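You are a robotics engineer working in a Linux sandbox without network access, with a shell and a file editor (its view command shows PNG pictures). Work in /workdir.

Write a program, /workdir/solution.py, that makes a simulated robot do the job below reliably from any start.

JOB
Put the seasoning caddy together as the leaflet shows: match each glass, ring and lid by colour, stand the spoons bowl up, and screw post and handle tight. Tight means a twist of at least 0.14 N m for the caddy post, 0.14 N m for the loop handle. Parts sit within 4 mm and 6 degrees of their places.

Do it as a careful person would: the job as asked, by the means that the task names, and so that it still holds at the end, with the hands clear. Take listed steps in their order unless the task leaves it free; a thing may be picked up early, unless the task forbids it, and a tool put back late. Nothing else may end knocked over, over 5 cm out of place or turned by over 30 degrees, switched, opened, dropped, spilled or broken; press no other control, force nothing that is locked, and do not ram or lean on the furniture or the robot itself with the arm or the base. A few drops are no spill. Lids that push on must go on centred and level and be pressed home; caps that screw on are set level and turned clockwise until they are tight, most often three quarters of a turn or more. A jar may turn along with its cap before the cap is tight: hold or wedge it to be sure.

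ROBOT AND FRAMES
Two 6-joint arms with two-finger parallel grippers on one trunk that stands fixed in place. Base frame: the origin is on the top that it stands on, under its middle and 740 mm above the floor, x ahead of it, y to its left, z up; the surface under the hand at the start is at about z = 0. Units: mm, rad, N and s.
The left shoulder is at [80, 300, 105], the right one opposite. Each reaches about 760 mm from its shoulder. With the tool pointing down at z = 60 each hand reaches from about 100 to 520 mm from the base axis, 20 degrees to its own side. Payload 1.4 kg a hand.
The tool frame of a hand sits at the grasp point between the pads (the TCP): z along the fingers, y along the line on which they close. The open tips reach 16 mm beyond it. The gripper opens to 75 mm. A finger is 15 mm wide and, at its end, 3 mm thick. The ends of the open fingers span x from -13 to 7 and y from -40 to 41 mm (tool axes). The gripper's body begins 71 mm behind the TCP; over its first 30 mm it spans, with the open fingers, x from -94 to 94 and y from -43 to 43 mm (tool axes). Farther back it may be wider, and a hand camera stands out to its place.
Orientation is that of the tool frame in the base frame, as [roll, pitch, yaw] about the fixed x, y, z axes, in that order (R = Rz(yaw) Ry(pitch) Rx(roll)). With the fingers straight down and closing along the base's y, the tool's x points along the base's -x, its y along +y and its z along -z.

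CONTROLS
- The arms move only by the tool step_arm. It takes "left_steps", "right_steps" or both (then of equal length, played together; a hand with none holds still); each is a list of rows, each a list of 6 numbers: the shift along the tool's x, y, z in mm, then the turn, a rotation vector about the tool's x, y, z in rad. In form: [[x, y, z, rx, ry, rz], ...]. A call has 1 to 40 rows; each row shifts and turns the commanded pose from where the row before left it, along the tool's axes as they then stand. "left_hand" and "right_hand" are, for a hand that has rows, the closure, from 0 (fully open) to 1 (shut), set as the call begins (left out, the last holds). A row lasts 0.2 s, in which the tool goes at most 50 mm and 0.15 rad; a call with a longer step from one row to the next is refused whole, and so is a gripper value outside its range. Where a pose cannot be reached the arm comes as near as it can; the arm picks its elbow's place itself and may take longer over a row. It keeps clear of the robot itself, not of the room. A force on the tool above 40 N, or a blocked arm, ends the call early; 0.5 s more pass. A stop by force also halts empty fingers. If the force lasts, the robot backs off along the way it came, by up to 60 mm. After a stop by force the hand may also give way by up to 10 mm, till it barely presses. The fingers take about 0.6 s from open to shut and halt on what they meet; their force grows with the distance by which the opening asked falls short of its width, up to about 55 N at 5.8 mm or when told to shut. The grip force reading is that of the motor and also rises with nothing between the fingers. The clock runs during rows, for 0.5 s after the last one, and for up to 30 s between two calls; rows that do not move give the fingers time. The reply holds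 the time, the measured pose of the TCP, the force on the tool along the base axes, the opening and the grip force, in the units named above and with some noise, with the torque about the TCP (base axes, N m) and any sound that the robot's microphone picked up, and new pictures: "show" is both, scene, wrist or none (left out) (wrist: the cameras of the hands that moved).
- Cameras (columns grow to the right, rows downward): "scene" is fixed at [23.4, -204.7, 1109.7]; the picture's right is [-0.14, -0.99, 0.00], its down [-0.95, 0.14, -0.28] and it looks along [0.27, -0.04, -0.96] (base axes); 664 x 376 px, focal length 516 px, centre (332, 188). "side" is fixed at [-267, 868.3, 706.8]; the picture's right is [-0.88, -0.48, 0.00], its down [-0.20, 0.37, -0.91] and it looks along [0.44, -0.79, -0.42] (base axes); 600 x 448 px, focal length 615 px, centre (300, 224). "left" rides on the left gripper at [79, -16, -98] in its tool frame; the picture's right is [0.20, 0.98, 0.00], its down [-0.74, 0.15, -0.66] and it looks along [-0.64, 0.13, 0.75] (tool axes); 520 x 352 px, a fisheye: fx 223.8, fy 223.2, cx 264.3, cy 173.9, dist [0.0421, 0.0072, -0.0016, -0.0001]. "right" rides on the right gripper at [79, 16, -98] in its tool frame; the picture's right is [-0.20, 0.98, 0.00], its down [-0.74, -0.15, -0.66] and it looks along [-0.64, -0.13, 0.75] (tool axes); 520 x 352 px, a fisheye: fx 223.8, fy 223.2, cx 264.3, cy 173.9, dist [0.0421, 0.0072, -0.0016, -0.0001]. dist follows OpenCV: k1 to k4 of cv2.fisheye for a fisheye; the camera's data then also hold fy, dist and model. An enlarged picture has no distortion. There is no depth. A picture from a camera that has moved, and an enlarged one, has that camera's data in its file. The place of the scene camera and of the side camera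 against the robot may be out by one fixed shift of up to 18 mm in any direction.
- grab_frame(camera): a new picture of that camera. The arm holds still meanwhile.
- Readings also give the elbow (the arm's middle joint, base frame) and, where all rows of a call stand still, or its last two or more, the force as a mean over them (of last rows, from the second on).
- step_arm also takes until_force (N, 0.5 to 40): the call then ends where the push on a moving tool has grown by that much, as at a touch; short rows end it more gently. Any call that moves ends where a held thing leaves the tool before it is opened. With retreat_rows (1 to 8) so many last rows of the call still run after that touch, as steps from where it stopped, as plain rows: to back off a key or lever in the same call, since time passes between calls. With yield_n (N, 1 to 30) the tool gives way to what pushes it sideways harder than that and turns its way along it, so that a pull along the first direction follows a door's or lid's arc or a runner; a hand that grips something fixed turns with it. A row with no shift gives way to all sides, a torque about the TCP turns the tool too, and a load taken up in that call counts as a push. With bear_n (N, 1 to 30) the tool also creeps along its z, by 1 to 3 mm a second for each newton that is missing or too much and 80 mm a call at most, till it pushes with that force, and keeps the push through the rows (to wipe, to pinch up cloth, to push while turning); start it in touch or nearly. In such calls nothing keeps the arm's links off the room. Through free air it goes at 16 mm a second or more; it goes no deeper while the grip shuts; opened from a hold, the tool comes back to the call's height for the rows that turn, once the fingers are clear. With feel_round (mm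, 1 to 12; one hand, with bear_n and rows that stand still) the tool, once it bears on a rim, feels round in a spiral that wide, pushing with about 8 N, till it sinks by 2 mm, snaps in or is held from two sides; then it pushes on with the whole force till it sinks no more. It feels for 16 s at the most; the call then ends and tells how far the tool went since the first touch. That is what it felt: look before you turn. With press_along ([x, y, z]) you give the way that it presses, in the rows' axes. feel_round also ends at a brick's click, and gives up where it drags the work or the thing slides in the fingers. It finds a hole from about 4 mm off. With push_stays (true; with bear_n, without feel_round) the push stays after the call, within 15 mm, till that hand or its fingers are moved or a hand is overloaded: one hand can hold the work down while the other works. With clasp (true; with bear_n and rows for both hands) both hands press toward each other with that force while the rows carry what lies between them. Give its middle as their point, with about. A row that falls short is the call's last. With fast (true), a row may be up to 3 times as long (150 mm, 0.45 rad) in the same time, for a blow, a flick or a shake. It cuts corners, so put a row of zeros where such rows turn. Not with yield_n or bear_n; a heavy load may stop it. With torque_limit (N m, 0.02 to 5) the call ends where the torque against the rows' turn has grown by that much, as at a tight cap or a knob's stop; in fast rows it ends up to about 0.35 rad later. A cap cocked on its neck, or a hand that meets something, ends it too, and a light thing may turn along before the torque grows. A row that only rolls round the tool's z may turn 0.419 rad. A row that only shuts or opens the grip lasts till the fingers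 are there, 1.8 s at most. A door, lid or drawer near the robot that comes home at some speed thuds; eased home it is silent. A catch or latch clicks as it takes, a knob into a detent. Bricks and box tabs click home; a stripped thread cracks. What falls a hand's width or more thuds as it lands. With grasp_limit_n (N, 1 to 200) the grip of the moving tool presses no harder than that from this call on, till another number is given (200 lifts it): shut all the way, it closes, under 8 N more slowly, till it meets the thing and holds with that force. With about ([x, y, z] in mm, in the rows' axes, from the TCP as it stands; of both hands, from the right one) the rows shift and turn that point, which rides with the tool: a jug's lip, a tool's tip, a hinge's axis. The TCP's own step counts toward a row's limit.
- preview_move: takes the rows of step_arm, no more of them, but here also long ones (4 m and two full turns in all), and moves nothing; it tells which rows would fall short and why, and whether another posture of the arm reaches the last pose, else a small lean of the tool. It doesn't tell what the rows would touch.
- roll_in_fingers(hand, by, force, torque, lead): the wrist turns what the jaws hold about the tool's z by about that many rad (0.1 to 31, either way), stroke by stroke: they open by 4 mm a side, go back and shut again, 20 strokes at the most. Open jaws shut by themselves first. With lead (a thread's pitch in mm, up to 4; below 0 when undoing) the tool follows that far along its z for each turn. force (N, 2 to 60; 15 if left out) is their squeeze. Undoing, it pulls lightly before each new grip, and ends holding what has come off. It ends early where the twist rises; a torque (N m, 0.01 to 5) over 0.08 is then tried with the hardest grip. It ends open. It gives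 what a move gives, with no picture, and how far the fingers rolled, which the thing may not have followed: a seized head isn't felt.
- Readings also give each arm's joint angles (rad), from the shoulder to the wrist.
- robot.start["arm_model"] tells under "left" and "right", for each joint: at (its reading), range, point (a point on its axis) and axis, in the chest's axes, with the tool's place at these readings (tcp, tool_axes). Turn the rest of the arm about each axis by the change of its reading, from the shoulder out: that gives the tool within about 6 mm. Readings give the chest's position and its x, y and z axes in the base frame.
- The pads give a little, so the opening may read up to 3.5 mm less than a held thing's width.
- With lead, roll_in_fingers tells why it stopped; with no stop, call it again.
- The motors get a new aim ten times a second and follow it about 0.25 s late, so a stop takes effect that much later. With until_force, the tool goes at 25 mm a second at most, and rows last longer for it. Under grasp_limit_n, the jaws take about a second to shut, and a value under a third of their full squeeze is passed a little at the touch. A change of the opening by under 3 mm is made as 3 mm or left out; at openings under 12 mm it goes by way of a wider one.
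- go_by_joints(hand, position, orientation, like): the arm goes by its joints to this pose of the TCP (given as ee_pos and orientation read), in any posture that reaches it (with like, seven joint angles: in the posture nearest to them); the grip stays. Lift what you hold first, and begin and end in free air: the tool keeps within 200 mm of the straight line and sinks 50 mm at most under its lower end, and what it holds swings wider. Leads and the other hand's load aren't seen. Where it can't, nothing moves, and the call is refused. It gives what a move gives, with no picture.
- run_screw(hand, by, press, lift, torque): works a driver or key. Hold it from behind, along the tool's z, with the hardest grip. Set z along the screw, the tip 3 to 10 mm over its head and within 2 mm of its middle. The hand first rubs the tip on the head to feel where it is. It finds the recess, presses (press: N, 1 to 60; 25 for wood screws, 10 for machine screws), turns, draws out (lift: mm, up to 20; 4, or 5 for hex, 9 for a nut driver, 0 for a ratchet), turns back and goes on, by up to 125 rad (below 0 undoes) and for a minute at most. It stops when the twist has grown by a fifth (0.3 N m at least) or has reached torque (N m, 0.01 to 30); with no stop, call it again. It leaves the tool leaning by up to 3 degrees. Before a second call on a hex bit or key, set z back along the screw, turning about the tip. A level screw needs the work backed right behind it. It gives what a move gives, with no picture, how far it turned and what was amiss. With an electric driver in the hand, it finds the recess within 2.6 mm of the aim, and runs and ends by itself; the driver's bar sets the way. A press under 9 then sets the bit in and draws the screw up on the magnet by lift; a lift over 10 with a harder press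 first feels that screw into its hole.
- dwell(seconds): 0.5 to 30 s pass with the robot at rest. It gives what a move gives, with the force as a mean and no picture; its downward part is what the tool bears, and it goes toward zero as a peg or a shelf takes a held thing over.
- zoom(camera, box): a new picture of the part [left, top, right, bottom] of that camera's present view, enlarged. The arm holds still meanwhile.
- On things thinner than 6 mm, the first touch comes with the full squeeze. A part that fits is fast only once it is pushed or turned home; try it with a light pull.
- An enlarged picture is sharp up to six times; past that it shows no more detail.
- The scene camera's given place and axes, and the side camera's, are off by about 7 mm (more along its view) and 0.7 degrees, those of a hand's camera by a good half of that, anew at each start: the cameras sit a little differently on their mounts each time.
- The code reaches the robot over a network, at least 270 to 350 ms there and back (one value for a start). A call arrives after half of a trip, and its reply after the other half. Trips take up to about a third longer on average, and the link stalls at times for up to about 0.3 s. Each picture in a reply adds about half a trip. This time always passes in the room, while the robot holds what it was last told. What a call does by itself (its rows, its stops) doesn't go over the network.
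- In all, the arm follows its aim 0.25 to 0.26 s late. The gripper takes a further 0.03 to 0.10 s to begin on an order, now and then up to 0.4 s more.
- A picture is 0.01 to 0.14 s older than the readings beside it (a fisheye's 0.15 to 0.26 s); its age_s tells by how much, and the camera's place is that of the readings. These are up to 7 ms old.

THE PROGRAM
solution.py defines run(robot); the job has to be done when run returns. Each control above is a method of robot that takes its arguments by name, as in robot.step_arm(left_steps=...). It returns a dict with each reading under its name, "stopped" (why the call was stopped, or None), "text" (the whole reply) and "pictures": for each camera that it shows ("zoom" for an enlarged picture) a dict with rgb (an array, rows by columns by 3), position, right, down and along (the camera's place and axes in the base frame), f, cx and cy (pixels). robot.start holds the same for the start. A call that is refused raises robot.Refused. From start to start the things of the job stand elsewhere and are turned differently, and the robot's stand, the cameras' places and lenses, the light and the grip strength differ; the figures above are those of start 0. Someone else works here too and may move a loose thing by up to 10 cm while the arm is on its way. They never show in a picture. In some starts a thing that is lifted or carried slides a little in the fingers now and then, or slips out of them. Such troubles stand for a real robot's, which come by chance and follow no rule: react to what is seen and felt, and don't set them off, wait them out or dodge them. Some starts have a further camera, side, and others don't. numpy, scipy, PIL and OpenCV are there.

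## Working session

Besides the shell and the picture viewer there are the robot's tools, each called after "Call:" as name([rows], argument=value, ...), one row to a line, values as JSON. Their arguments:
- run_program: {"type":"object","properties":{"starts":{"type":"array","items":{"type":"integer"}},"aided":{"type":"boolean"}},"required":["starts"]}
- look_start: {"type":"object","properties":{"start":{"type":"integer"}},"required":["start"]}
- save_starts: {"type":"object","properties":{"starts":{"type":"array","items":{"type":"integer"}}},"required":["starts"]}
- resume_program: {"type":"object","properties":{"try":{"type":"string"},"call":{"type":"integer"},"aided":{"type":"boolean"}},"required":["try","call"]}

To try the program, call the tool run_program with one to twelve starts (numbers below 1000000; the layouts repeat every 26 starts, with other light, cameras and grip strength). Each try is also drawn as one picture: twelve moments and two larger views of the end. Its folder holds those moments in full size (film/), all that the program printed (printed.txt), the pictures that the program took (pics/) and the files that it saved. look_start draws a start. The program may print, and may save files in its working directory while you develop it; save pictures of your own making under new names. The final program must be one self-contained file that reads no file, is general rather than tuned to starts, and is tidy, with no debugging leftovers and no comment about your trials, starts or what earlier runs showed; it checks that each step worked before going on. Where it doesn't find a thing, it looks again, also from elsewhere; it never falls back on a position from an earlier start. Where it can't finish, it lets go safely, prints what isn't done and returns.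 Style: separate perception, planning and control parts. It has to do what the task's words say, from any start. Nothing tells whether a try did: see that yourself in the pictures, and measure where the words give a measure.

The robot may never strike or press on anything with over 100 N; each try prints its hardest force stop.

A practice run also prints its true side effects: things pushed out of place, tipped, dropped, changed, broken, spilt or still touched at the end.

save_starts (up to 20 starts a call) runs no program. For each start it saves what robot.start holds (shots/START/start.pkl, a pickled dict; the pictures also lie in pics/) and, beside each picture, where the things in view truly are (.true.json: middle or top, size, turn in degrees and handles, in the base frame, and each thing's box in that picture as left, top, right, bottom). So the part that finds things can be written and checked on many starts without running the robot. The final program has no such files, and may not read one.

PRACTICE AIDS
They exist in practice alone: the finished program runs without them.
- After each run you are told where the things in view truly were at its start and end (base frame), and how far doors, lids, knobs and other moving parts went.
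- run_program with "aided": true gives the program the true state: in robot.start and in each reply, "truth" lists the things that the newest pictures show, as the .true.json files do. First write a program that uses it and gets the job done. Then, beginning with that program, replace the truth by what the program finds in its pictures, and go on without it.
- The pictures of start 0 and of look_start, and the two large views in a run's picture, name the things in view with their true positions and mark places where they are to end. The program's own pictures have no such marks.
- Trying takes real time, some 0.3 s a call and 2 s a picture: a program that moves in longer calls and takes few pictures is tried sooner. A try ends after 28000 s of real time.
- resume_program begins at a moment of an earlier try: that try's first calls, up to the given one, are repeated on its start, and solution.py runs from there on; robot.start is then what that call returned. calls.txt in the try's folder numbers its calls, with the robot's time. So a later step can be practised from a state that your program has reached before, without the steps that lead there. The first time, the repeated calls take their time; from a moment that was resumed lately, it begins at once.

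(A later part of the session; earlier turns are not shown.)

```bash
cd /workdir && wc -l src/* && cat src/10_geometry.py src/20_shapes.py
```

```text
   199 src/10_geometry.py
   262 src/20_shapes.py
   357 src/30_vision.py
   563 src/40_world.py
   579 src/50_plan.py
   175 src/60_control.py
   405 src/70_job.py
  2540 total
"""Assembles the seasoning caddy: ring frame, post, glasses, lids, loop handle, spoons.

Perception  fits 3-D models of the parts to picture edges and keeps one joint estimate of the
            parts' poses and of the errors of arms and cameras.
Planning    chooses arm, grasp and path by reach and clearance.
Control     moves the soft arms accurately, grips, presses and turns.
Job         goes through the leaflet's steps and checks each of them.

Units are mm, rad, N and N m. Poses are 4 x 4 matrices in the base frame.
"""
import copy
import itertools
import math
from dataclasses import dataclass, field, replace

import cv2
import numpy as np
from scipy.spatial import ConvexHull
from scipy.spatial.transform import Rotation

# ======================================================================================
# Geometry and kinematics
# ======================================================================================

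DEG = math.pi / 180
HANDS = ("left", "right")


class Trouble(Exception):
    """A step did not work out; the message says what was seen or felt."""


def norm(vectors):
    return np.linalg.norm(vectors, axis=-1)


def unit(vectors):
    return vectors / (norm(vectors)[..., None] + 1e-12)


def wrap(angle, period=2 * math.pi):
    return (angle + period / 2) % period - period / 2


def shift(x=0.0, y=0.0, z=0.0):
    pose = np.tile(np.eye(4), np.broadcast(x, y, z).shape + (1, 1))
    pose[..., 0, 3], pose[..., 1, 3], pose[..., 2, 3] = x, y, z
    return pose


def turn(axis, angle):
    """Rotation about the axis "x", "y" or "z"; the angle may be an array."""
    i, j = {"x": (1, 2), "y": (2, 0), "z": (0, 1)}[axis]
    pose = np.tile(np.eye(4), np.shape(angle) + (1, 1))
    pose[..., i, i] = pose[..., j, j] = np.cos(angle)
    pose[..., j, i] = np.sin(angle)
    pose[..., i, j] = -np.sin(angle)
    return pose


def twist(step):
    """Pose of a six-number step: a shift, then a rotation vector."""
    step = np.asarray(step, float)
    pose = shift(step[..., 0], step[..., 1], step[..., 2])
    pose[..., :3, :3] = Rotation.from_rotvec(step[..., 3:]).as_matrix()
    return pose


def inverse(pose):
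    return np.linalg.inv(pose)


def step_between(start, end):
    """The six-number step, in the axes of start, that leads to end."""
    relative = inverse(start) @ end
    return np.r_[relative[:3, 3], Rotation.from_matrix(relative[:3, :3]).as_rotvec()]


def blend(start, end, share):
    return start @ twist(step_between(start, end) * share)


def apply(pose, points):
    return np.asarray(points, float) @ np.swapaxes(pose[..., :3, :3], -1, -2) + (
        pose[:3, 3] if pose.ndim == 2 else pose[..., None, :3, 3])


def adjoint(pose):
    """Carries a small step from the pose's own axes to those of its parent."""
    matrix = np.kron(np.eye(2), pose[:3, :3])
    matrix[:3, 3:] = np.cross(pose[:3, 3], pose[:3, :3], axisb=0, axisc=0)
    return matrix


def bearing_of(vector):
    return math.atan2(vector[1], vector[0])


def yaw_of(pose):
    return bearing_of(pose[:3, 0])


def slant_of(pose):
    """Angle between the pose's z axis and the vertical."""
    return math.acos(np.clip(pose[2, 2], -1, 1))


def is_lying(pose):
    return slant_of(pose) > 14 * DEG


POINTING_DOWN = np.diag([-1.0, 1.0, -1.0, 1.0])


def attitude(heading, tilt=0.0, lean=0.0):
    """Tool orientation. Heading runs from the camera to the fingers, tilt swings the fingers
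    that way from straight down, and lean swings them sideways."""
    return turn("z", heading) @ turn("y", -np.asarray(tilt)) @ turn("x", lean) @ POINTING_DOWN


class Kinematics:
    """One six-joint arm: swivel, shoulder, elbow, wrist pitch, wrist lean and roll."""

    UPPER_ARM, FOREARM, WRIST = 264.0, np.array([245.0, 0.0, 60.0]), 74.0
    TOOL = shift(-44.0, 0.0, -166.3) @ POINTING_DOWN
    LOW = np.array([-2.583, -1.536, 0.59, -1.536, 0.035, -2.059])
    HIGH = np.array([3.019, 2.059, 3.054, 1.536, 3.107, 2.059])

    def __init__(self, hand):
        self.sign = -1 if hand == "left" else 1
        self.base = np.array([60.0, -300.0 * self.sign, 105.0])

    def links(self, joints):
        """Poses at the six joints and, last, of the tool."""
        q = np.moveaxis(np.asarray(joints, float), -1, 0)
        steps = (shift(*self.base) @ turn("z", self.sign * q[0]),
                 shift(20.0) @ turn("y", q[1]),
                 shift(z=self.UPPER_ARM) @ turn("y", q[2] - math.pi / 2),
                 shift(*self.FOREARM) @ turn("y", q[3] - math.pi / 2),
                 shift(z=-self.WRIST) @ turn("x", -self.sign * (q[4] - math.pi / 2)),
                 turn("z", -self.sign * q[5]),
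                 self.TOOL)
        return list(itertools.accumulate(steps, np.matmul))

    def tool(self, joints):
        return self.links(joints)[-1]

    def axes(self, joints):
        """A point on each joint's axis, the axes' directions, and the tool pose."""
        links = self.links(joints)
        directions = [self.sign * links[0][:3, 2], *(link[:3, 1] for link in links[1:4]),
                      -self.sign * links[4][:3, 0], -self.sign * links[5][:3, 2]]
        return np.array([link[:3, 3] for link in links[:6]]), np.array(directions), links[6]

    def joints(self, tool, longest=515.0):
        """Joint angles for tool poses. A wrist farther from the shoulder than longest is drawn in."""
        wrist = tool @ inverse(self.TOOL)
        x, y, z = np.moveaxis(wrist[..., :3, 3] - self.base, -1, 0)
        swivel = np.arctan2(y, x)
        rest = turn("z", -swivel) @ wrist
        pitch = np.arctan2(rest[..., 0, 2], rest[..., 2, 2])
        lean = -np.arcsin(np.clip(rest[..., 1, 2], -1, 1))
        roll = np.arctan2(rest[..., 1, 0], rest[..., 1, 1])
        out = np.hypot(x, y) - 20.0 + self.WRIST * np.sin(pitch)
        up = z + self.WRIST * np.cos(pitch)
        out, up = np.array([out, up]) * np.minimum(1, longest / np.hypot(out, up))
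        span, upper, fore = np.hypot(out, up), self.UPPER_ARM, norm(self.FOREARM)
        spread = np.arccos(np.clip((upper**2 + span**2 - fore**2) / (2 * upper * span), -1, 1))
        shoulder = np.arctan2(out, up) - spread
        forearm = math.atan2(self.FOREARM[2], self.FOREARM[0]) - np.arctan2(
            up - upper * np.cos(shoulder), out - upper * np.sin(shoulder))
        return np.stack([self.sign * swivel, shoulder, forearm - shoulder + math.pi / 2,
                         pitch - forearm + math.pi / 2, math.pi / 2 - self.sign * lean,
                         -self.sign * roll], axis=-1)

    def margin(self, joints):
        """How far the joints are from their nearest limit; the elbow's keeps it from straightening."""
        return np.minimum(joints - self.LOW, self.HIGH - joints).min(axis=-1)

    def limited(self, tool, margin):
        """Joint angles for tool poses, held back from their limits by a margin."""
        return np.clip(self.joints(tool, 508.0 - 50 * margin), self.LOW + margin, self.HIGH - margin)

    def weight_torques(self, joints, payload):
        """Torque of the arm's own weight and of a payload (kg) about each joint."""
        points, directions, tool = self.axes(joints)
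        masses = np.array([1.2, 1.0, 0.45, 0.4, 0.8, payload])
        centres = np.array([points[1:3].mean(0), points[2:4].mean(0), points[3], points[4],
                            apply(tool, [-35, 0, -100]), tool[:3, 3]])
        return np.array([
            np.cross(centres[first:] - point, [0, 0, -0.00981]) @ direction @ masses[first:]
            for first, point, direction in zip((0, 0, 1, 2, 4, 4), points, directions)])

    def bearing(self, place):
        """Direction from the arm's base to a place."""
        return math.atan2(place[1] - self.base[1], place[0] - self.base[0])


KINEMATICS = {hand: Kinematics(hand) for hand in HANDS}


# ======================================================================================
# Models of the parts
# ======================================================================================

# Materials; from STEEL on their colour is too changeable to vouch for an edge.
(TABLE, WOOD, RED, GREEN, YELLOW, WHITE, HOLE, HAND,
 STEEL, CHILLI, SUGAR, VINEGAR, FISH_SAUCE, MIRROR) = MATERIALS = range(14)
GREYS = (WHITE, HOLE, HAND, STEEL, SUGAR, MIRROR)
COLOURS = {"red": RED, "white": WHITE, "green": GREEN, "yellow": YELLOW}
FILLINGS = {RED: CHILLI, WHITE: SUGAR, GREEN: VINEGAR, YELLOW: FISH_SAUCE}


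class Lathe:
    """A solid of revolution. The profile runs up the outside and holds (radius, height,
    material up to the next point); frame places the solid's axes in the part."""

    def __init__(self, profile, frame=np.eye(4), squash=1.0):
        self.rigid = frame
        self.frame = frame @ np.diag([1.0, squash, 1.0, 1.0])
        self.to_own = inverse(self.frame)
        corners = np.array([point[:2] for point in profile], float)
        self.start, self.end = corners[:-1], corners[1:]
        self.materials = np.array([point[2] for point in profile[:-1]])
        self.low, self.high = np.minimum(self.start, self.end), np.maximum(self.start, self.end)
        self.points, self.point_materials = self._surface()

    def cast(self, eye, rays):
        """Where each ray first meets the solid, in ray lengths, and the material there."""
        x, y, z = apply(self.to_own, eye)
        dx, dy, dz = (rays @ self.to_own[:3, :3].T).T[:, :, None]
        widening, rise = (self.end - self.start).T
        flat = np.abs(rise) < 1e-6
        slope = widening / np.where(flat, 1.0, rise)
        radius = self.start[:, 0] + slope * (z - self.start[:, 1])
        a = dx**2 + dy**2 - (slope * dz)**2
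        b = dx * x + dy * y - radius * slope * dz
        with np.errstate(all="ignore"):
            root = np.sqrt(b**2 - a * (x**2 + y**2 - radius**2))
            depth = (self.start[:, 1] - z) / dz
            reach = np.hypot(x + depth * dx, y + depth * dy)
            hit = flat & (depth > 0) & (reach >= self.low[:, 0]) & (reach <= self.high[:, 0])
            depth = np.where(hit, depth, np.inf)
            for other in ((-b - root) / a, (-b + root) / a):
                height = z + other * dz
                hit = ~flat & (other > 0) & (height >= self.low[:, 1]) & (height <= self.high[:, 1])
                depth = np.where(hit & (other < depth), other, depth)
        return depth.min(axis=1), self.materials[depth.argmin(axis=1)]

    def outline(self, eye, spacing):
        """Points and tangents of the lines that may show as edges from the eye."""
        eye = apply(self.to_own, eye)
        widening, rise = (self.end - self.start).T
        points, tangents = [], []
        for k, (radius, height) in enumerate(self.start):
            if radius > 0:
                angle = np.linspace(0, 2 * math.pi, max(12, int(6.3 * radius / spacing)), False)
                cos, sin = np.cos(angle), np.sin(angle)
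                facing = [rise[n] * (eye[0] * cos + eye[1] * sin - radius)
                          > widening[n] * (eye[2] - height) for n in (k - 1, k)]
                border = self.materials[k - 1] != self.materials[k]
                shows = (facing[0] != facing[1]) | (border & facing[0])
                points.append(np.c_[radius * cos, radius * sin, height + 0 * cos][shows])
                tangents.append(np.c_[-sin, cos, 0 * cos][shows])
            if abs(rise[k]) > 1e-6:
                slope = widening[k] / rise[k]
                cosine = (radius + slope * (eye[2] - height)) / (norm(eye[:2]) + 1e-9)
                count = round(abs(rise[k]) / spacing) if abs(cosine) < 1 else 0
                for side in (-1, 1) if count else ():
                    angle = math.atan2(eye[1], eye[0]) + side * math.acos(cosine)
                    out = np.array([math.cos(angle), math.sin(angle), 0.0])
                    along = slope * out + [0, 0, 1]
                    points.append(radius * out + [0, 0, height]
                                  + np.outer((np.arange(count) + 0.5) / count * rise[k], along))
                    tangents.append(np.tile(along, (count, 1)))
        return apply(self.frame, np.vstack(points)), np.vstack(tangents) @ self.frame[:3, :3].T

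    def _surface(self):
        """Points spread over the surface, and their materials."""
        points, materials = [], []
        for start, end, material in zip(self.start, self.end, self.materials):
            count = math.ceil(norm(end - start) / 12)
            for share in (np.arange(count) + 0.5) / count:
                radius, height = start + share * (end - start)
                angle = np.linspace(0, 2 * math.pi, int(np.clip(radius / 1.8, 3, 16)), False)
                points += [(radius * math.cos(a), radius * math.sin(a), height) for a in angle]
                materials += [material] * len(angle)
        return apply(self.frame, points), np.array(materials)

    def grey_points(self):
        return self.points[np.isin(self.point_materials, GREYS)]

    def distance(self, points):
        """Distance to the solid, taken as a stack of full discs."""
        own = apply(inverse(self.rigid), points)
        radius, height = norm(own[:, :2])[:, None], own[:, 2:]
        walls = self.end[:, 1] > self.start[:, 1]
        out = radius - self.high[walls, 0]
        beyond = np.maximum(self.low[walls, 1] - height, height - self.high[walls, 1])
        return np.where((out > 0) & (beyond > 0), np.hypot(out, beyond),
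                        np.maximum(out, beyond)).min(axis=1)


class Block:
    """A convex solid of one material, given by its corners."""

    def __init__(self, corners, material):
        self.corners, self.material = np.array(corners, float), material
        hull = ConvexHull(self.corners)
        self.planes, self.faces = hull.equations, hull.simplices
        self.creases = [(face, other, *np.intersect1d(self.faces[face], self.faces[other]))
                        for face, others in enumerate(hull.neighbors)
                        for other in others if other > face]
        shares = np.array([(a, b, 9 - a - b) for a in (1, 4, 7) for b in (1, 4, 7) if a + b < 9])
        self.points = (shares / 9 @ self.corners[self.faces]).reshape(-1, 3)
        self.point_materials = np.full(len(self.points), material)

    def cast(self, eye, rays):
        closing = rays @ self.planes[:, :3].T
        with np.errstate(all="ignore"):
            depth = -(self.planes @ np.r_[eye, 1]) / closing
        enter = np.where(closing < 0, depth, 0).max(axis=1)
        leave = np.where(closing > 0, depth, np.inf).min(axis=1)
        return np.where(enter < leave, enter, np.inf), np.full(len(rays), self.material)

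    def outline(self, eye, spacing):
        facing = self.planes @ np.r_[eye, 1] > 0
        points, tangents = [np.empty((0, 3))], [np.empty((0, 3))]
        for face, other, first, last in self.creases:
            if facing[face] != facing[other]:
                along = self.corners[last] - self.corners[first]
                count = math.ceil(norm(along) / spacing)
                points.append(self.corners[first]
                              + np.outer((np.arange(count) + 0.5) / count, along))
                tangents.append(np.tile(unit(along), (count, 1)))
        return np.vstack(points), np.vstack(tangents)

    def grey_points(self):
        return self.corners if self.material in GREYS else self.corners[:0]

    def distance(self, points):
        return (points @ self.planes[:, :3].T + self.planes[:, 3]).max(axis=1)


class Shape:
    """A rigid part made of several solids."""

    def __init__(self, *solids):
        self.solids = solids
        self.points = np.vstack([solid.points for solid in solids])
        self.materials = np.concatenate([solid.point_materials for solid in solids])
        self.extent = np.vstack([self.points] + [s.corners for s in solids if isinstance(s, Block)])
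        self.centre = (self.extent.min(axis=0) + self.extent.max(axis=0)) / 2
        self.radius = norm(self.extent - self.centre).max() + 3

    def cast(self, eye, rays):
        depth, material = np.full(len(rays), np.inf), np.full(len(rays), TABLE)
        near = np.flatnonzero(norm(np.cross(unit(rays), self.centre - eye)) < self.radius)
        for solid in self.solids if len(near) else ():
            own_depth, own_material = solid.cast(eye, rays[near])
            closer = own_depth < depth[near]
            depth[near[closer]], material[near[closer]] = own_depth[closer], own_material[closer]
        return depth, material

    def outline(self, eye, spacing):
        lines = [solid.outline(eye, spacing) for solid in self.solids]
        return (np.vstack(column) for column in zip(*lines))

    def distance(self, points):
        return np.min([solid.distance(points) for solid in self.solids], axis=0)


def box(length, width, height, material):
    return Block(list(itertools.product((-length / 2, length / 2), (-width / 2, width / 2),
                                        (0, height))), material)


def ring_solid(colour, place):
    corners = [(28.6, 24), (33, 24), (33, 36), (30.3, 36), (28.6, 34.3), (28.6, 24)]
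    return Lathe([(*corner, colour) for corner in corners], shift(*place))


def tube_solid(place):
    return Lathe([(0, 0, MIRROR), (10.5, 0, MIRROR), (10.5, 38, WHITE), (6.5, 38, WHITE),
                  (5, 36.3, HOLE), (5, 3, HOLE), (0, 3, HOLE)], shift(*place))


def glass_shape(colour):
    filling = FILLINGS[colour]
    return Shape(Lathe([(0, 8.2, filling), (22.4, 8.2, filling), (24.4, 57, filling),
                        (0, 57, filling)]),
                 Lathe([(26.9, 59.2, colour), (27.3, 59.2, colour), (27.3, 73.8, colour),
                        (26.9, 73.8, colour), (26.9, 59.2, colour)]))


def lid_shape(colour):
    corners = [(0, 0), (23, 0), (23, 7), (28.5, 7), (28.5, 10), (9.5, 16), (9.5, 27), (7.5, 29),
               (0, 29)]
    return Shape(Lathe([(*corner, colour) for corner in corners]))


def fingers_shape(opening):
    """Both fingers in tool axes, as slices that are each convex."""
    solids = []
    for side in (-1, 1):
        sections = [[(x, side * (opening / 2 + y), z)
                     for x, y in ((near, 0), (far, 0), (far, thin), (near, thick))]
                    for z, near, far, thick, thin in FINGER]
        solids += [Block(lower + upper, HAND) for lower, upper in zip(sections, sections[1:])]
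    return Shape(*solids)


def arm_shapes(hand, tool):
    """The links of an arm, roughly, in the base frame."""
    kinematics, cube = KINEMATICS[hand], np.array(list(itertools.product((-36, 36), repeat=3)))
    joints = [link[:3, 3] for link in kinematics.links(kinematics.joints(tool))[1:5]]
    ends = [kinematics.base * [1, 1, 0], *joints, *apply(tool, [(-30, 0, -30), (70, 0, -100)])]
    return [Shape(Block(np.vstack([a + cube, b + cube]), HAND)) for a, b in zip(ends, ends[1:])]


# Cross-sections of a finger: z, x of its camera side and far side, thickness at these two.
FINGER = ((16, 6.5, -6.4, 2.8, 2), (-8, 6.5, -23.6, 7, 2), (-34, 6.5, -42.5, 16.6, 2.5),
          (-56, 6.5, -92, 25, 8))
GRIP_POINT = np.array([1.0, 0.0, 13.0])
PALM = Shape(Block(list(itertools.product((-94, 8), (-62, 62), (-90, -54))), HAND))
BASE_PLATE = Shape(box(78, 230, 2, HAND))

FOOT_TOP, STUD_TOP, HUB_TOP, TUBE_TOP, RING_TOP = 16.0, 80.0, 52.0, 38.0, 36.0
GLASS_TOP, PLUG_DEPTH, POST_SHOULDER, POST_TOP, LOOP_CENTRE = 76.0, 7.0, 52.0, 64.0, 47.0
STAND_TOP, STAND_PLACE, RACK_TOP, RACK_FLOOR, TUBE_FLOOR = 12.0, 47.2, 32.0, 5.3, 4.0
RINGS = {"red": (33, 33), "white": (33, -33), "green": (-33, 33), "yellow": (-33, -33)}
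TUBES = ((64, 0), (0, 64), (0, -64), (-64, 0))
RACK_HOLES, THREAD_PITCH, THREAD_START = (-90, -30, 30, 90), 1.25, 5.0

FOOT = Shape(Lathe([(0, 0, WOOD), (84.8, 0, WOOD), (86.8, 2.2, WOOD), (86.8, 14.4, WOOD),
                    (85, FOOT_TOP, WOOD), (3.9, FOOT_TOP, MIRROR), (3.9, 68, STEEL), (3.9, 79, STEEL),
                    (3, STUD_TOP, STEEL), (0, STUD_TOP, STEEL)]))
FRAME = Shape(*(ring_solid(COLOURS[colour], place) for colour, place in RINGS.items()),
              *(tube_solid(place) for place in TUBES),
              Lathe([(4.4, 0, MIRROR), (13.5, 0, MIRROR), (13.5, HUB_TOP, WHITE),
                     (4.4, HUB_TOP, HOLE), (4.4, 0, HOLE)]))
POST = Shape(Lathe([(0, 0, MIRROR), (10.85, 0, MIRROR), (10.85, 49.5, MIRROR),
                    (9.3, POST_SHOULDER, STEEL), (3.9, POST_SHOULDER, MIRROR), (3.9, 63, MIRROR),
                    (3, POST_TOP, STEEL), (0, POST_TOP, STEEL)]))
HANDLE = Shape(Lathe([(0, 0, MIRROR), (10.9, 0, MIRROR), (10.9, 14, STEEL), (6.9, 21, STEEL),
                      (0, 21, STEEL)]),
               Lathe([(24.4 + 4.5 * math.cos(a), 4.5 * math.sin(a), STEEL)
                      for a in np.linspace(0, 2 * math.pi, 17)],
                     shift(z=LOOP_CENTRE) @ turn("x", math.pi / 2), squash=1.02))
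SPOON = Shape(Lathe([(0, 0, WOOD), (2.85, 0, WOOD), (4.35, 1.5, WOOD), (4.35, 68.5, WOOD), (2.85, 70, WOOD),
                     (1.85, 70, MIRROR), (1.85, 85, MIRROR), (0, 85, MIRROR)]),
              Lathe([(11 * math.sin(a), 99.4 - 15.8 * math.cos(a), MIRROR)
                     for a in np.linspace(0, math.pi, 13)], squash=0.26))
STAND = Shape(box(179, 75, STAND_TOP, WOOD),
              *(Lathe([(0, 0, WOOD), (3.3, 0, WOOD), (3.3, 10, WOOD), (0, 10, WOOD)], shift(x, 0, STAND_TOP))
                for x in (-STAND_PLACE, STAND_PLACE)))
RACK = Shape(box(231.6, 60.5, RACK_TOP, WOOD),
             *(Lathe([(0, 0, HOLE), (5.5, 0, HOLE), (5.5, 0.05, HOLE), (0, 0.05, HOLE)], shift(x, 0, RACK_TOP))
               for x in RACK_HOLES))
LEAFLET = Shape(Block([(x + back, y, z) for x, z in ((0, 0), (147, 266)) for y in (-209, 209)
                       for back in (0, 3)], WHITE))
```

```bash
cd /workdir && cat src/30_vision.py
```

```text
# ======================================================================================
# Perception: pictures, and models fitted to their edges
# ======================================================================================

def soft(value, width):
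    """Smooth step from 0 to 1 where the value passes zero."""
    return 0.5 + 0.5 * np.tanh(value / (2 * width))


def sample(image, pixels):
    pixels = np.asarray(pixels, np.float32) - 0.5
    return cv2.remap(image, pixels, None, cv2.INTER_LINEAR, borderMode=cv2.BORDER_REPLICATE)


def colour_tones(rgb):
    """Redness, blueness and brightness, each as a logarithm."""
    red, green, blue = cv2.split(np.log(rgb + np.float32(8)))
    return np.dstack([red - green, blue - green, green])


def table_tone(rgb, otherwise=(-0.28, 0.0, 4.85)):
    """Colour tone of the blue-green table, which serves as the picture's white balance."""
    tones = colour_tones(rgb[::3, ::3].astype(np.float32)).reshape(-1, 3)
    table = tones[(tones[:, 0] < -0.12) & (tones[:, 0] > -0.6) & (np.abs(tones[:, 1]) < 0.17)]
    return np.median(table, axis=0) if len(table) > 0.06 * len(tones) else np.array(otherwise)


def material_maps(rgb, table):
    """For each material, how well each pixel's colour fits it."""
    red, blue, bright = cv2.split((colour_tones(rgb) - table).astype(np.float32))
    maps = np.zeros((len(MATERIALS),) + red.shape, np.float32)
    grey = soft(red - 0.12, 0.03) * soft(0.44 - red, 0.04) * soft(0.16 - np.abs(blue), 0.04)
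    maps[TABLE] = soft(0.13 - np.abs(red), 0.03) * soft(0.15 - np.abs(blue), 0.04)
    maps[WOOD] = (soft(red - 0.33, 0.04) * soft(1.05 - red, 0.06) * soft(-blue - 0.1, 0.03)
                  * soft(blue + 0.58, 0.05))
    maps[RED] = soft(red - 0.7, 0.1) * soft(blue + 0.2, 0.05)
    maps[GREEN] = soft(0.05 - red, 0.05) * soft(-blue - 0.22, 0.05)
    maps[YELLOW] = soft(red - 0.2, 0.05) * soft(-blue - 0.55, 0.07) * soft(0.8 - red, 0.06)
    maps[WHITE] = maps[STEEL] = maps[SUGAR] = grey * soft(bright - 0.12, 0.07)
    maps[CHILLI] = soft(red - 0.55, 0.05) * soft(-blue - 0.31, 0.03) * soft(-bright - 0.15, 0.07)
    maps[VINEGAR] = soft(0.33 - red, 0.04) * soft(red + 0.15, 0.06) * soft(-blue - 0.2, 0.04)
    maps[FISH_SAUCE] = (soft(red - 0.34, 0.02) * soft(1.0 - red, 0.06) * soft(blue + 0.31, 0.03)
                        * soft(-bright, 0.07))
    maps[HOLE] = soft(-bright - 0.75, 0.1)
    maps[HAND] = grey * soft(-bright, 0.07)
    return maps


class Lens:
    """Pinhole or fisheye projection from camera axes to pixels."""

    def __init__(self, focal, centre, size, distortion=None):
        self.focal, self.centre = np.array(focal, float), np.array(centre, float)
        self.size, self.distortion = np.array(size), distortion

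    @classmethod
    def of(cls, picture):
        return cls((picture["f"], picture.get("fy", picture["f"])), (picture["cx"], picture["cy"]),
                   picture["rgb"].shape[1::-1], picture.get("dist"))

    def project(self, points):
        if self.distortion is None:
            return points[..., :2] / np.maximum(points[..., 2:], 1e-3) * self.focal + self.centre
        across = norm(points[..., :2]) + 1e-9
        angle = np.arctan2(across, points[..., 2])
        bent = angle * np.polyval([*self.distortion[::-1], 1], angle**2)
        return points[..., :2] * (bent / across)[..., None] * self.focal + self.centre

    def shows(self, pixels, border=3):
        return ((pixels > border) & (pixels < self.size - border)).all(axis=-1)


class View:
    """A picture, prepared for finding edges between materials. table is the table's colour tone,
    up the vertical in camera axes, and settled holds whatever has been brought up to date with it."""

    def __init__(self, rgb, lens, table, up):
        self.rgb, self.lens, self.table, self.up, self.settled = rgb, lens, table, up, set()
        self.smooth = cv2.GaussianBlur(rgb.astype(np.float32), (0, 0), 0.8)
        self.stack = np.vstack(material_maps(self.smooth, table))

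    def reduced(self, factor):
        if factor == 1:
            return self
        rgb = cv2.resize(self.rgb, None, fx=1 / factor, fy=1 / factor, interpolation=cv2.INTER_AREA)
        lens = Lens(self.lens.focal / factor, self.lens.centre / factor, rgb.shape[1::-1],
                    self.lens.distortion)
        return View(rgb, lens, self.table, self.up)

    @property
    def maps(self):
        return self.stack.reshape(len(MATERIALS), *self.rgb.shape[:2])

    def _cover(self, mask, points):
        """Clears a mask within the outline of points in camera axes."""
        if len(points) > 2 and points[:, 2].min() > 20:
            cv2.fillConvexPoly(mask, cv2.convexHull(self.lens.project(points).astype(np.int32)), 0)

    def without(self, scene, clutter=0.0):
        """A copy for seeking, blind to the clutter and to these (shape, pose in camera axes) pairs.
        It takes for possible metal all that is not table and, on those things, all unexpected grey."""
        free, coloured = np.ones((2, *self.rgb.shape[:2]), np.float32) - clutter
        for shape, pose in scene:
            self._cover(free, apply(pose, shape.extent + 3 * unit(shape.extent - shape.centre)))
            for solid in shape.solids:
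                self._cover(coloured, apply(pose, solid.grey_points()))
        maps = self.maps * free
        grey = (self.maps[WHITE] + self.maps[HAND]) * cv2.erode(coloured, np.ones((9, 9)))
        maps[MIRROR] = maps[STEEL] = np.maximum(free - maps[TABLE], grey * (1 - free))
        view = copy.copy(self)
        view.stack = np.vstack(maps)
        return view

    def likeness(self, materials, pixels):
        """How much the pixels (one row for each material given) look like that material."""
        pixels = np.clip(pixels, 1, self.lens.size - 1)
        pixels[..., 1] += materials[:, None] * self.lens.size[1]
        return sample(self.stack, pixels)

    def evidence(self, edges, pixels, reach):
        """Colour contrast across the edges at the pixels (a row for each edge), and the
        agreement, from 0 to 1, of the colours on its two sides with the model."""
        normal = edges.normals[:, None].astype(np.float32)
        pixels = pixels.astype(np.float32)
        contrast = norm(sample(self.smooth, pixels + reach * normal)
                        - sample(self.smooth, pixels - reach * normal))
        before, after = pixels - 2.5 * normal, pixels + 2.5 * normal
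        inner = self.likeness(edges.inner, before) * (1 - self.likeness(edges.inner, after))
        outer = self.likeness(edges.outer, after) * (1 - self.likeness(edges.outer, before))
        vague = ((edges.inner >= STEEL) | (edges.inner == edges.outer))[:, None]
        trust = np.where(vague | (edges.outer != TABLE)[:, None], 0.7, 0.25)
        agreement = np.maximum(np.maximum(inner, trust * outer), np.where(vague, 0.3, 0.03))
        return contrast, agreement * self.lens.shows(pixels)


def paste_tile(mosaic, lens, picture):
    """Draws an enlarged picture into a mosaic of the same camera, at the mosaic's brightness."""
    own = Lens.of(picture)
    scale = lens.focal / own.focal
    matrix = np.c_[np.diag(scale), lens.centre - 0.5 - scale * (own.centre - 0.5)]
    size = tuple(int(side) for side in lens.size)
    tile = cv2.warpAffine(picture["rgb"], matrix, size, borderMode=cv2.BORDER_REPLICATE)
    inside = cv2.warpAffine(np.ones(own.size[::-1], np.float32), matrix, size) > 0.99
    gain = np.median(mosaic[inside]) / max(np.median(tile[inside]), 1)
    mosaic[inside] = np.clip(tile[inside] * gain, 0, 255)


@dataclass
class Edges:
    """Points on a part's visible edges, with the materials on their two sides."""
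    points: np.ndarray
    pixels: np.ndarray
    normals: np.ndarray
    inner: np.ndarray
    outer: np.ndarray


def cast_rays(scene, rays):
    """Nearest hit of camera rays on (shape, pose in camera axes) pairs."""
    depth, material = np.full(len(rays), np.inf), np.full(len(rays), TABLE)
    for shape, pose in scene:
        own_depth, own_material = shape.cast(-pose[:3, 3] @ pose[:3, :3], rays @ pose[:3, :3])
        material = np.where(own_depth < depth, own_material, material)
        depth = np.minimum(depth, own_depth)
    return depth, material


def visible_edges(view, shape, pose, scene, spacing=4.0):
    """The edges that a part at this pose (camera axes) shows among the other things. Seen from
    above, the underside of bare metal mirrors the table and shows none."""
    lens = view.lens
    pixel_size = norm(apply(pose, shape.centre)) / lens.focal[0]
    points, tangents = shape.outline(inverse(pose)[:3, 3], spacing * pixel_size)
    rays = apply(pose, points)
    inside = lens.shows(lens.project(rays)) & (rays[:, 2] > 0)
    points, rays, tangents = points[inside], rays[inside], tangents[inside] @ pose[:3, :3].T
    aside = unit(np.cross(tangents, rays)) * norm(rays)[:, None] / lens.focal[0]
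    level = 1 - 0.7 / norm(rays)
    (depth_a, material_a), (depth_b, material_b) = (
        cast_rays([(shape, pose)], rays + sign * aside) for sign in (1, -1))
    flip = depth_a < depth_b
    aside[flip] *= -1
    inner, outer = np.where(flip, material_a, material_b), np.where(flip, material_b, material_a)
    far = np.maximum(depth_a, depth_b)
    keep = np.flatnonzero((far > level) & (inner != outer))
    behind, background = cast_rays(scene, rays[keep] + 2 * aside[keep])
    outer[keep] = np.where(behind < far[keep], background, outer[keep])
    covered = np.minimum(behind, cast_rays(scene, rays[keep] - 2 * aside[keep])[0])
    mirroring = (np.isin(inner, (STEEL, MIRROR)) & (outer == TABLE)
                 & (unit(aside) @ view.up < -0.4) & (unit(rays) @ view.up < -0.35))
    keep = keep[(covered > level[keep] - 3 / norm(rays[keep])) & ~mirroring[keep]]
    pixels = lens.project(rays[keep])
    normals = unit(lens.project(rays[keep] + 0.01 * tangents[keep]) - pixels) @ [[0, -1], [1, 0]]
    normals *= np.sign(((lens.project(rays[keep] + aside[keep]) - pixels) * normals).sum(1))[:, None]
    return Edges(points[keep], pixels, normals, inner[keep], outer[keep])


def edge_motion(lens, edges, pose):
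    """How far each edge moves along its normal for a small step of the part."""
    moved = lens.project(apply(pose @ twist(np.eye(6) * 1e-4), edges.points))
    return ((moved - edges.pixels) * edges.normals).sum(axis=-1).T / 1e-4


@dataclass
class Fit:
    """What one picture says of a part's pose in camera axes.

    quality is the share of the model's edges that were found. information and pull describe
    the measurement alone, as a Gaussian over steps from the fitted pose."""
    pose: np.ndarray
    quality: float = 0.0
    information: np.ndarray = None
    pull: np.ndarray = None


def rough_fit(view, shape, pose, covariance, scene):
    """Tries many poses drawn from the expected spread and closes in on the best one."""
    random = np.random.default_rng(0)
    root = np.linalg.cholesky(covariance)
    best = np.zeros((1, 6))
    for count, spread in ((5000, 1.5), (2000, 0.35), (1000, 0.12)):
        centre = pose @ twist(root @ best[0])
        edges = visible_edges(view, shape, centre, scene, spacing=3.0)
        if len(edges.points) < 8:
            return centre
        few = random.permutation(len(edges.points))[:110]
        edges = Edges(*(column[few] for column in vars(edges).values()))
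        draws = best[random.integers(len(best), size=count)] + spread * random.normal(size=(count, 6))
        draws[:len(best)] = best
        pixels = view.lens.project(apply(pose @ twist(draws @ root.T), edges.points))
        contrast, agreement = view.evidence(edges, pixels.swapaxes(0, 1), 1.5)
        score = (agreement * contrast / (contrast + 25)).mean(axis=0)
        best = draws[np.argsort(0.01 * score.max() * (draws**2).sum(axis=1) - score)[:12]]
    return pose @ twist(root @ best[0])


def match_edges(view, edges, tolerance):
    """Offset along its normal to the picture edge that suits each model edge, and its weight."""
    offsets = np.arange(-2.5 * tolerance - 1, 2.5 * tolerance + 1.01, 0.5)
    pixels = edges.pixels[:, None] + edges.normals[:, None] * offsets[:, None]
    contrast, agreement = view.evidence(edges, pixels, 0.5)
    before, here, after = contrast[:, :-2], contrast[:, 1:-1], contrast[:, 2:]
    peak = (here >= before) & (here > after)
    exact = offsets[1:-1] + 0.25 * peak * (before - after) / np.minimum(
        before - 2 * here + after, -1e-6)
    weight = peak * agreement[:, 1:-1] * here / (here + 12) * np.exp(-0.5 * (exact / tolerance)**2)
    rows, best = np.arange(len(weight)), weight.argmax(axis=1)
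    return exact[rows, best], weight[rows, best]


def fit_shape(view, shape, expected, covariance, scene):
    """Fits a part's model to the picture, near its expected pose (camera axes).

    A seventh unknown swells the outline evenly, so that blur does not pass for nearness."""
    edges = visible_edges(view, shape, expected, scene)
    if len(edges.points) < 12:
        return Fit(expected)
    motion = edge_motion(view.lens, edges, expected)
    spread = math.sqrt(np.einsum("ij,jk,ik->i", motion, covariance, motion).max())
    pose, tolerance = expected, max(2.0, 1.5 * spread)
    if spread > 3:
        size = shape.radius * view.lens.focal[0] / norm(apply(expected, shape.centre))
        factor = int(np.clip(min(size / 45, spread / 4), 1, 4))
        pose = rough_fit(view.reduced(factor), shape, expected, covariance, scene)
        tolerance = 2.0 + 1.5 * factor
    prior = np.zeros((7, 7))
    prior[:6, :6], prior[6, 6] = np.linalg.inv(covariance), 1 / 0.35**2
    for tolerance in np.geomspace(tolerance, 1.3, 3 + int(tolerance / 2.5)):
        edges = visible_edges(view, shape, pose, scene)
        if len(edges.points) < 12:
            return Fit(expected)
        offsets, weights = match_edges(view, edges, tolerance)
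        motion = np.c_[edge_motion(view.lens, edges, pose), np.ones(len(offsets))]
        noise = (0.25 * tolerance)**2 * max(1.0, weights.sum() / 25)
        strayed, step = np.r_[step_between(expected, pose), 0], np.zeros(7)
        for _ in range(6):
            misfit = offsets - motion @ step
            weighted = motion.T * weights / (1 + (misfit / (0.4 * tolerance))**2) / noise
            step = np.linalg.solve(weighted @ motion + prior, weighted @ offsets - prior @ strayed)
        pose = pose @ twist(step[:6])
    needed = np.where((edges.inner >= STEEL) | (edges.inner == edges.outer), 0.06, 0.1)
    quality = np.mean((weights > needed) & (np.abs(misfit) < 1.0))
    joint = weighted @ motion
    information = joint[:6, :6] - np.outer(joint[6, :6], joint[6, :6]) / (joint[6, 6] + prior[6, 6])
    return Fit(pose, quality, information, weighted[:6] @ (offsets - motion @ step))


def colour_agreement(view, shape, pose, scene):
    """How well the colours in the picture suit a part at this pose (camera axes), 0 to 1."""
    rays = apply(pose, shape.points)
    pixels = view.lens.project(rays)
    depth, materials = cast_rays([(shape, pose)], rays)
    seen = view.lens.shows(pixels) & (depth < cast_rays(scene, rays)[0]) & (materials != HOLE)
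    return view.likeness(materials[seen], pixels[seen, None]).mean() if seen.any() else 0.0


def background_agreement(view, shape, pose, scene):
    """The share of a part's outline beside which the expected background shows, 0 to 1."""
    edges = visible_edges(view, shape, pose, scene)
    plain = (edges.outer < WHITE) & ~np.isin(edges.outer, shape.materials)
    beside = edges.pixels + 8 * view.lens.focal[0] / norm(pose[:3, 3]) * edges.normals
    return view.likeness(edges.outer[plain], beside[plain, None]).mean() if plain.sum() > 12 else 0.0


def ground_heights(supports, places):
    """Height of the topmost support, a (shape, pose) pair, or else of the table at each place."""
    sky = 1e5
    depth = cast_rays([(shape, shift(z=-sky) @ pose) for shape, pose in supports],
                      places * [1, 1, 0] - [0, 0, sky])[0]
    return np.where(np.isfinite(depth), (1 - depth) * sky, 0.0)


def grid(x_range, y_range, stride):
    return np.mgrid[slice(*x_range, stride), slice(*y_range, stride), 0:1].reshape(3, -1).T


def colour_scores(view, camera, shape, rests, places):
    """How much better a part's colours suit it than its surroundings, for each rest pose (rows)
    moved to each place (columns)."""
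    known = np.flatnonzero(shape.materials != HOLE)
    known = known[np.unique(np.round(shape.points[known] / 6), axis=0, return_index=True)[1]]
    known = known[np.resize(np.random.default_rng(0).permutation(len(known)), 48)]
    to_camera, scores = inverse(camera), []
    offsets = np.array_split((places @ to_camera[:3, :3].T).astype(np.float32), len(places) // 20000 + 1)

    def likeness(points):
        points = apply(to_camera, points).astype(np.float32)[:, None]
        return np.concatenate([view.likeness(shape.materials[known], view.lens.project(points + part))
                               .mean(axis=0) for part in offsets])

    for rest in rests:
        core, centre = apply(rest, shape.points[known]), apply(rest, shape.centre)
        outward = unit((core - centre) * [1, 1, 0])
        extent = ((apply(rest, shape.points) - centre) @ outward.T).max(axis=0)
        halo = core + outward * (extent + 14 - ((core - centre) * outward).sum(axis=1))[:, None]
        scores.append(likeness(core) - 0.8 * likeness(halo))
    return np.array(scores)


def colour_candidates(view, camera, shape, rests, area, supports):
    """Poses at which the colours suit a part that rests in one of these ways on the table or on
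    the supports, the likeliest first. The area is given by its ranges in x and y."""
    places = grid(*area, float(np.clip(shape.radius / 8, 4, 16)))
    places[:, 2] = ground_heights(supports, places)
    places = places[view.lens.shows(view.lens.project(apply(inverse(camera), places)))]
    score = colour_scores(view, camera, shape, rests, places).max(axis=0) if len(places) else np.zeros(1)
    given = []
    while score.max() > 0.04:
        nearby = places[score.argmax()] + grid((-12, 13), (-12, 13), 2.0)
        fine = colour_scores(view, camera, shape, rests, nearby)
        rest, index = np.unravel_index(fine.argmax(), fine.shape)
        score[norm(places - places[score.argmax()]) < max(25.0, 0.5 * shape.radius)] = 0
        if all(norm(nearby[index] - other) > 12 for other in given):
            given.append(nearby[index])
            yield shift(*nearby[index]) @ rests[rest]
```

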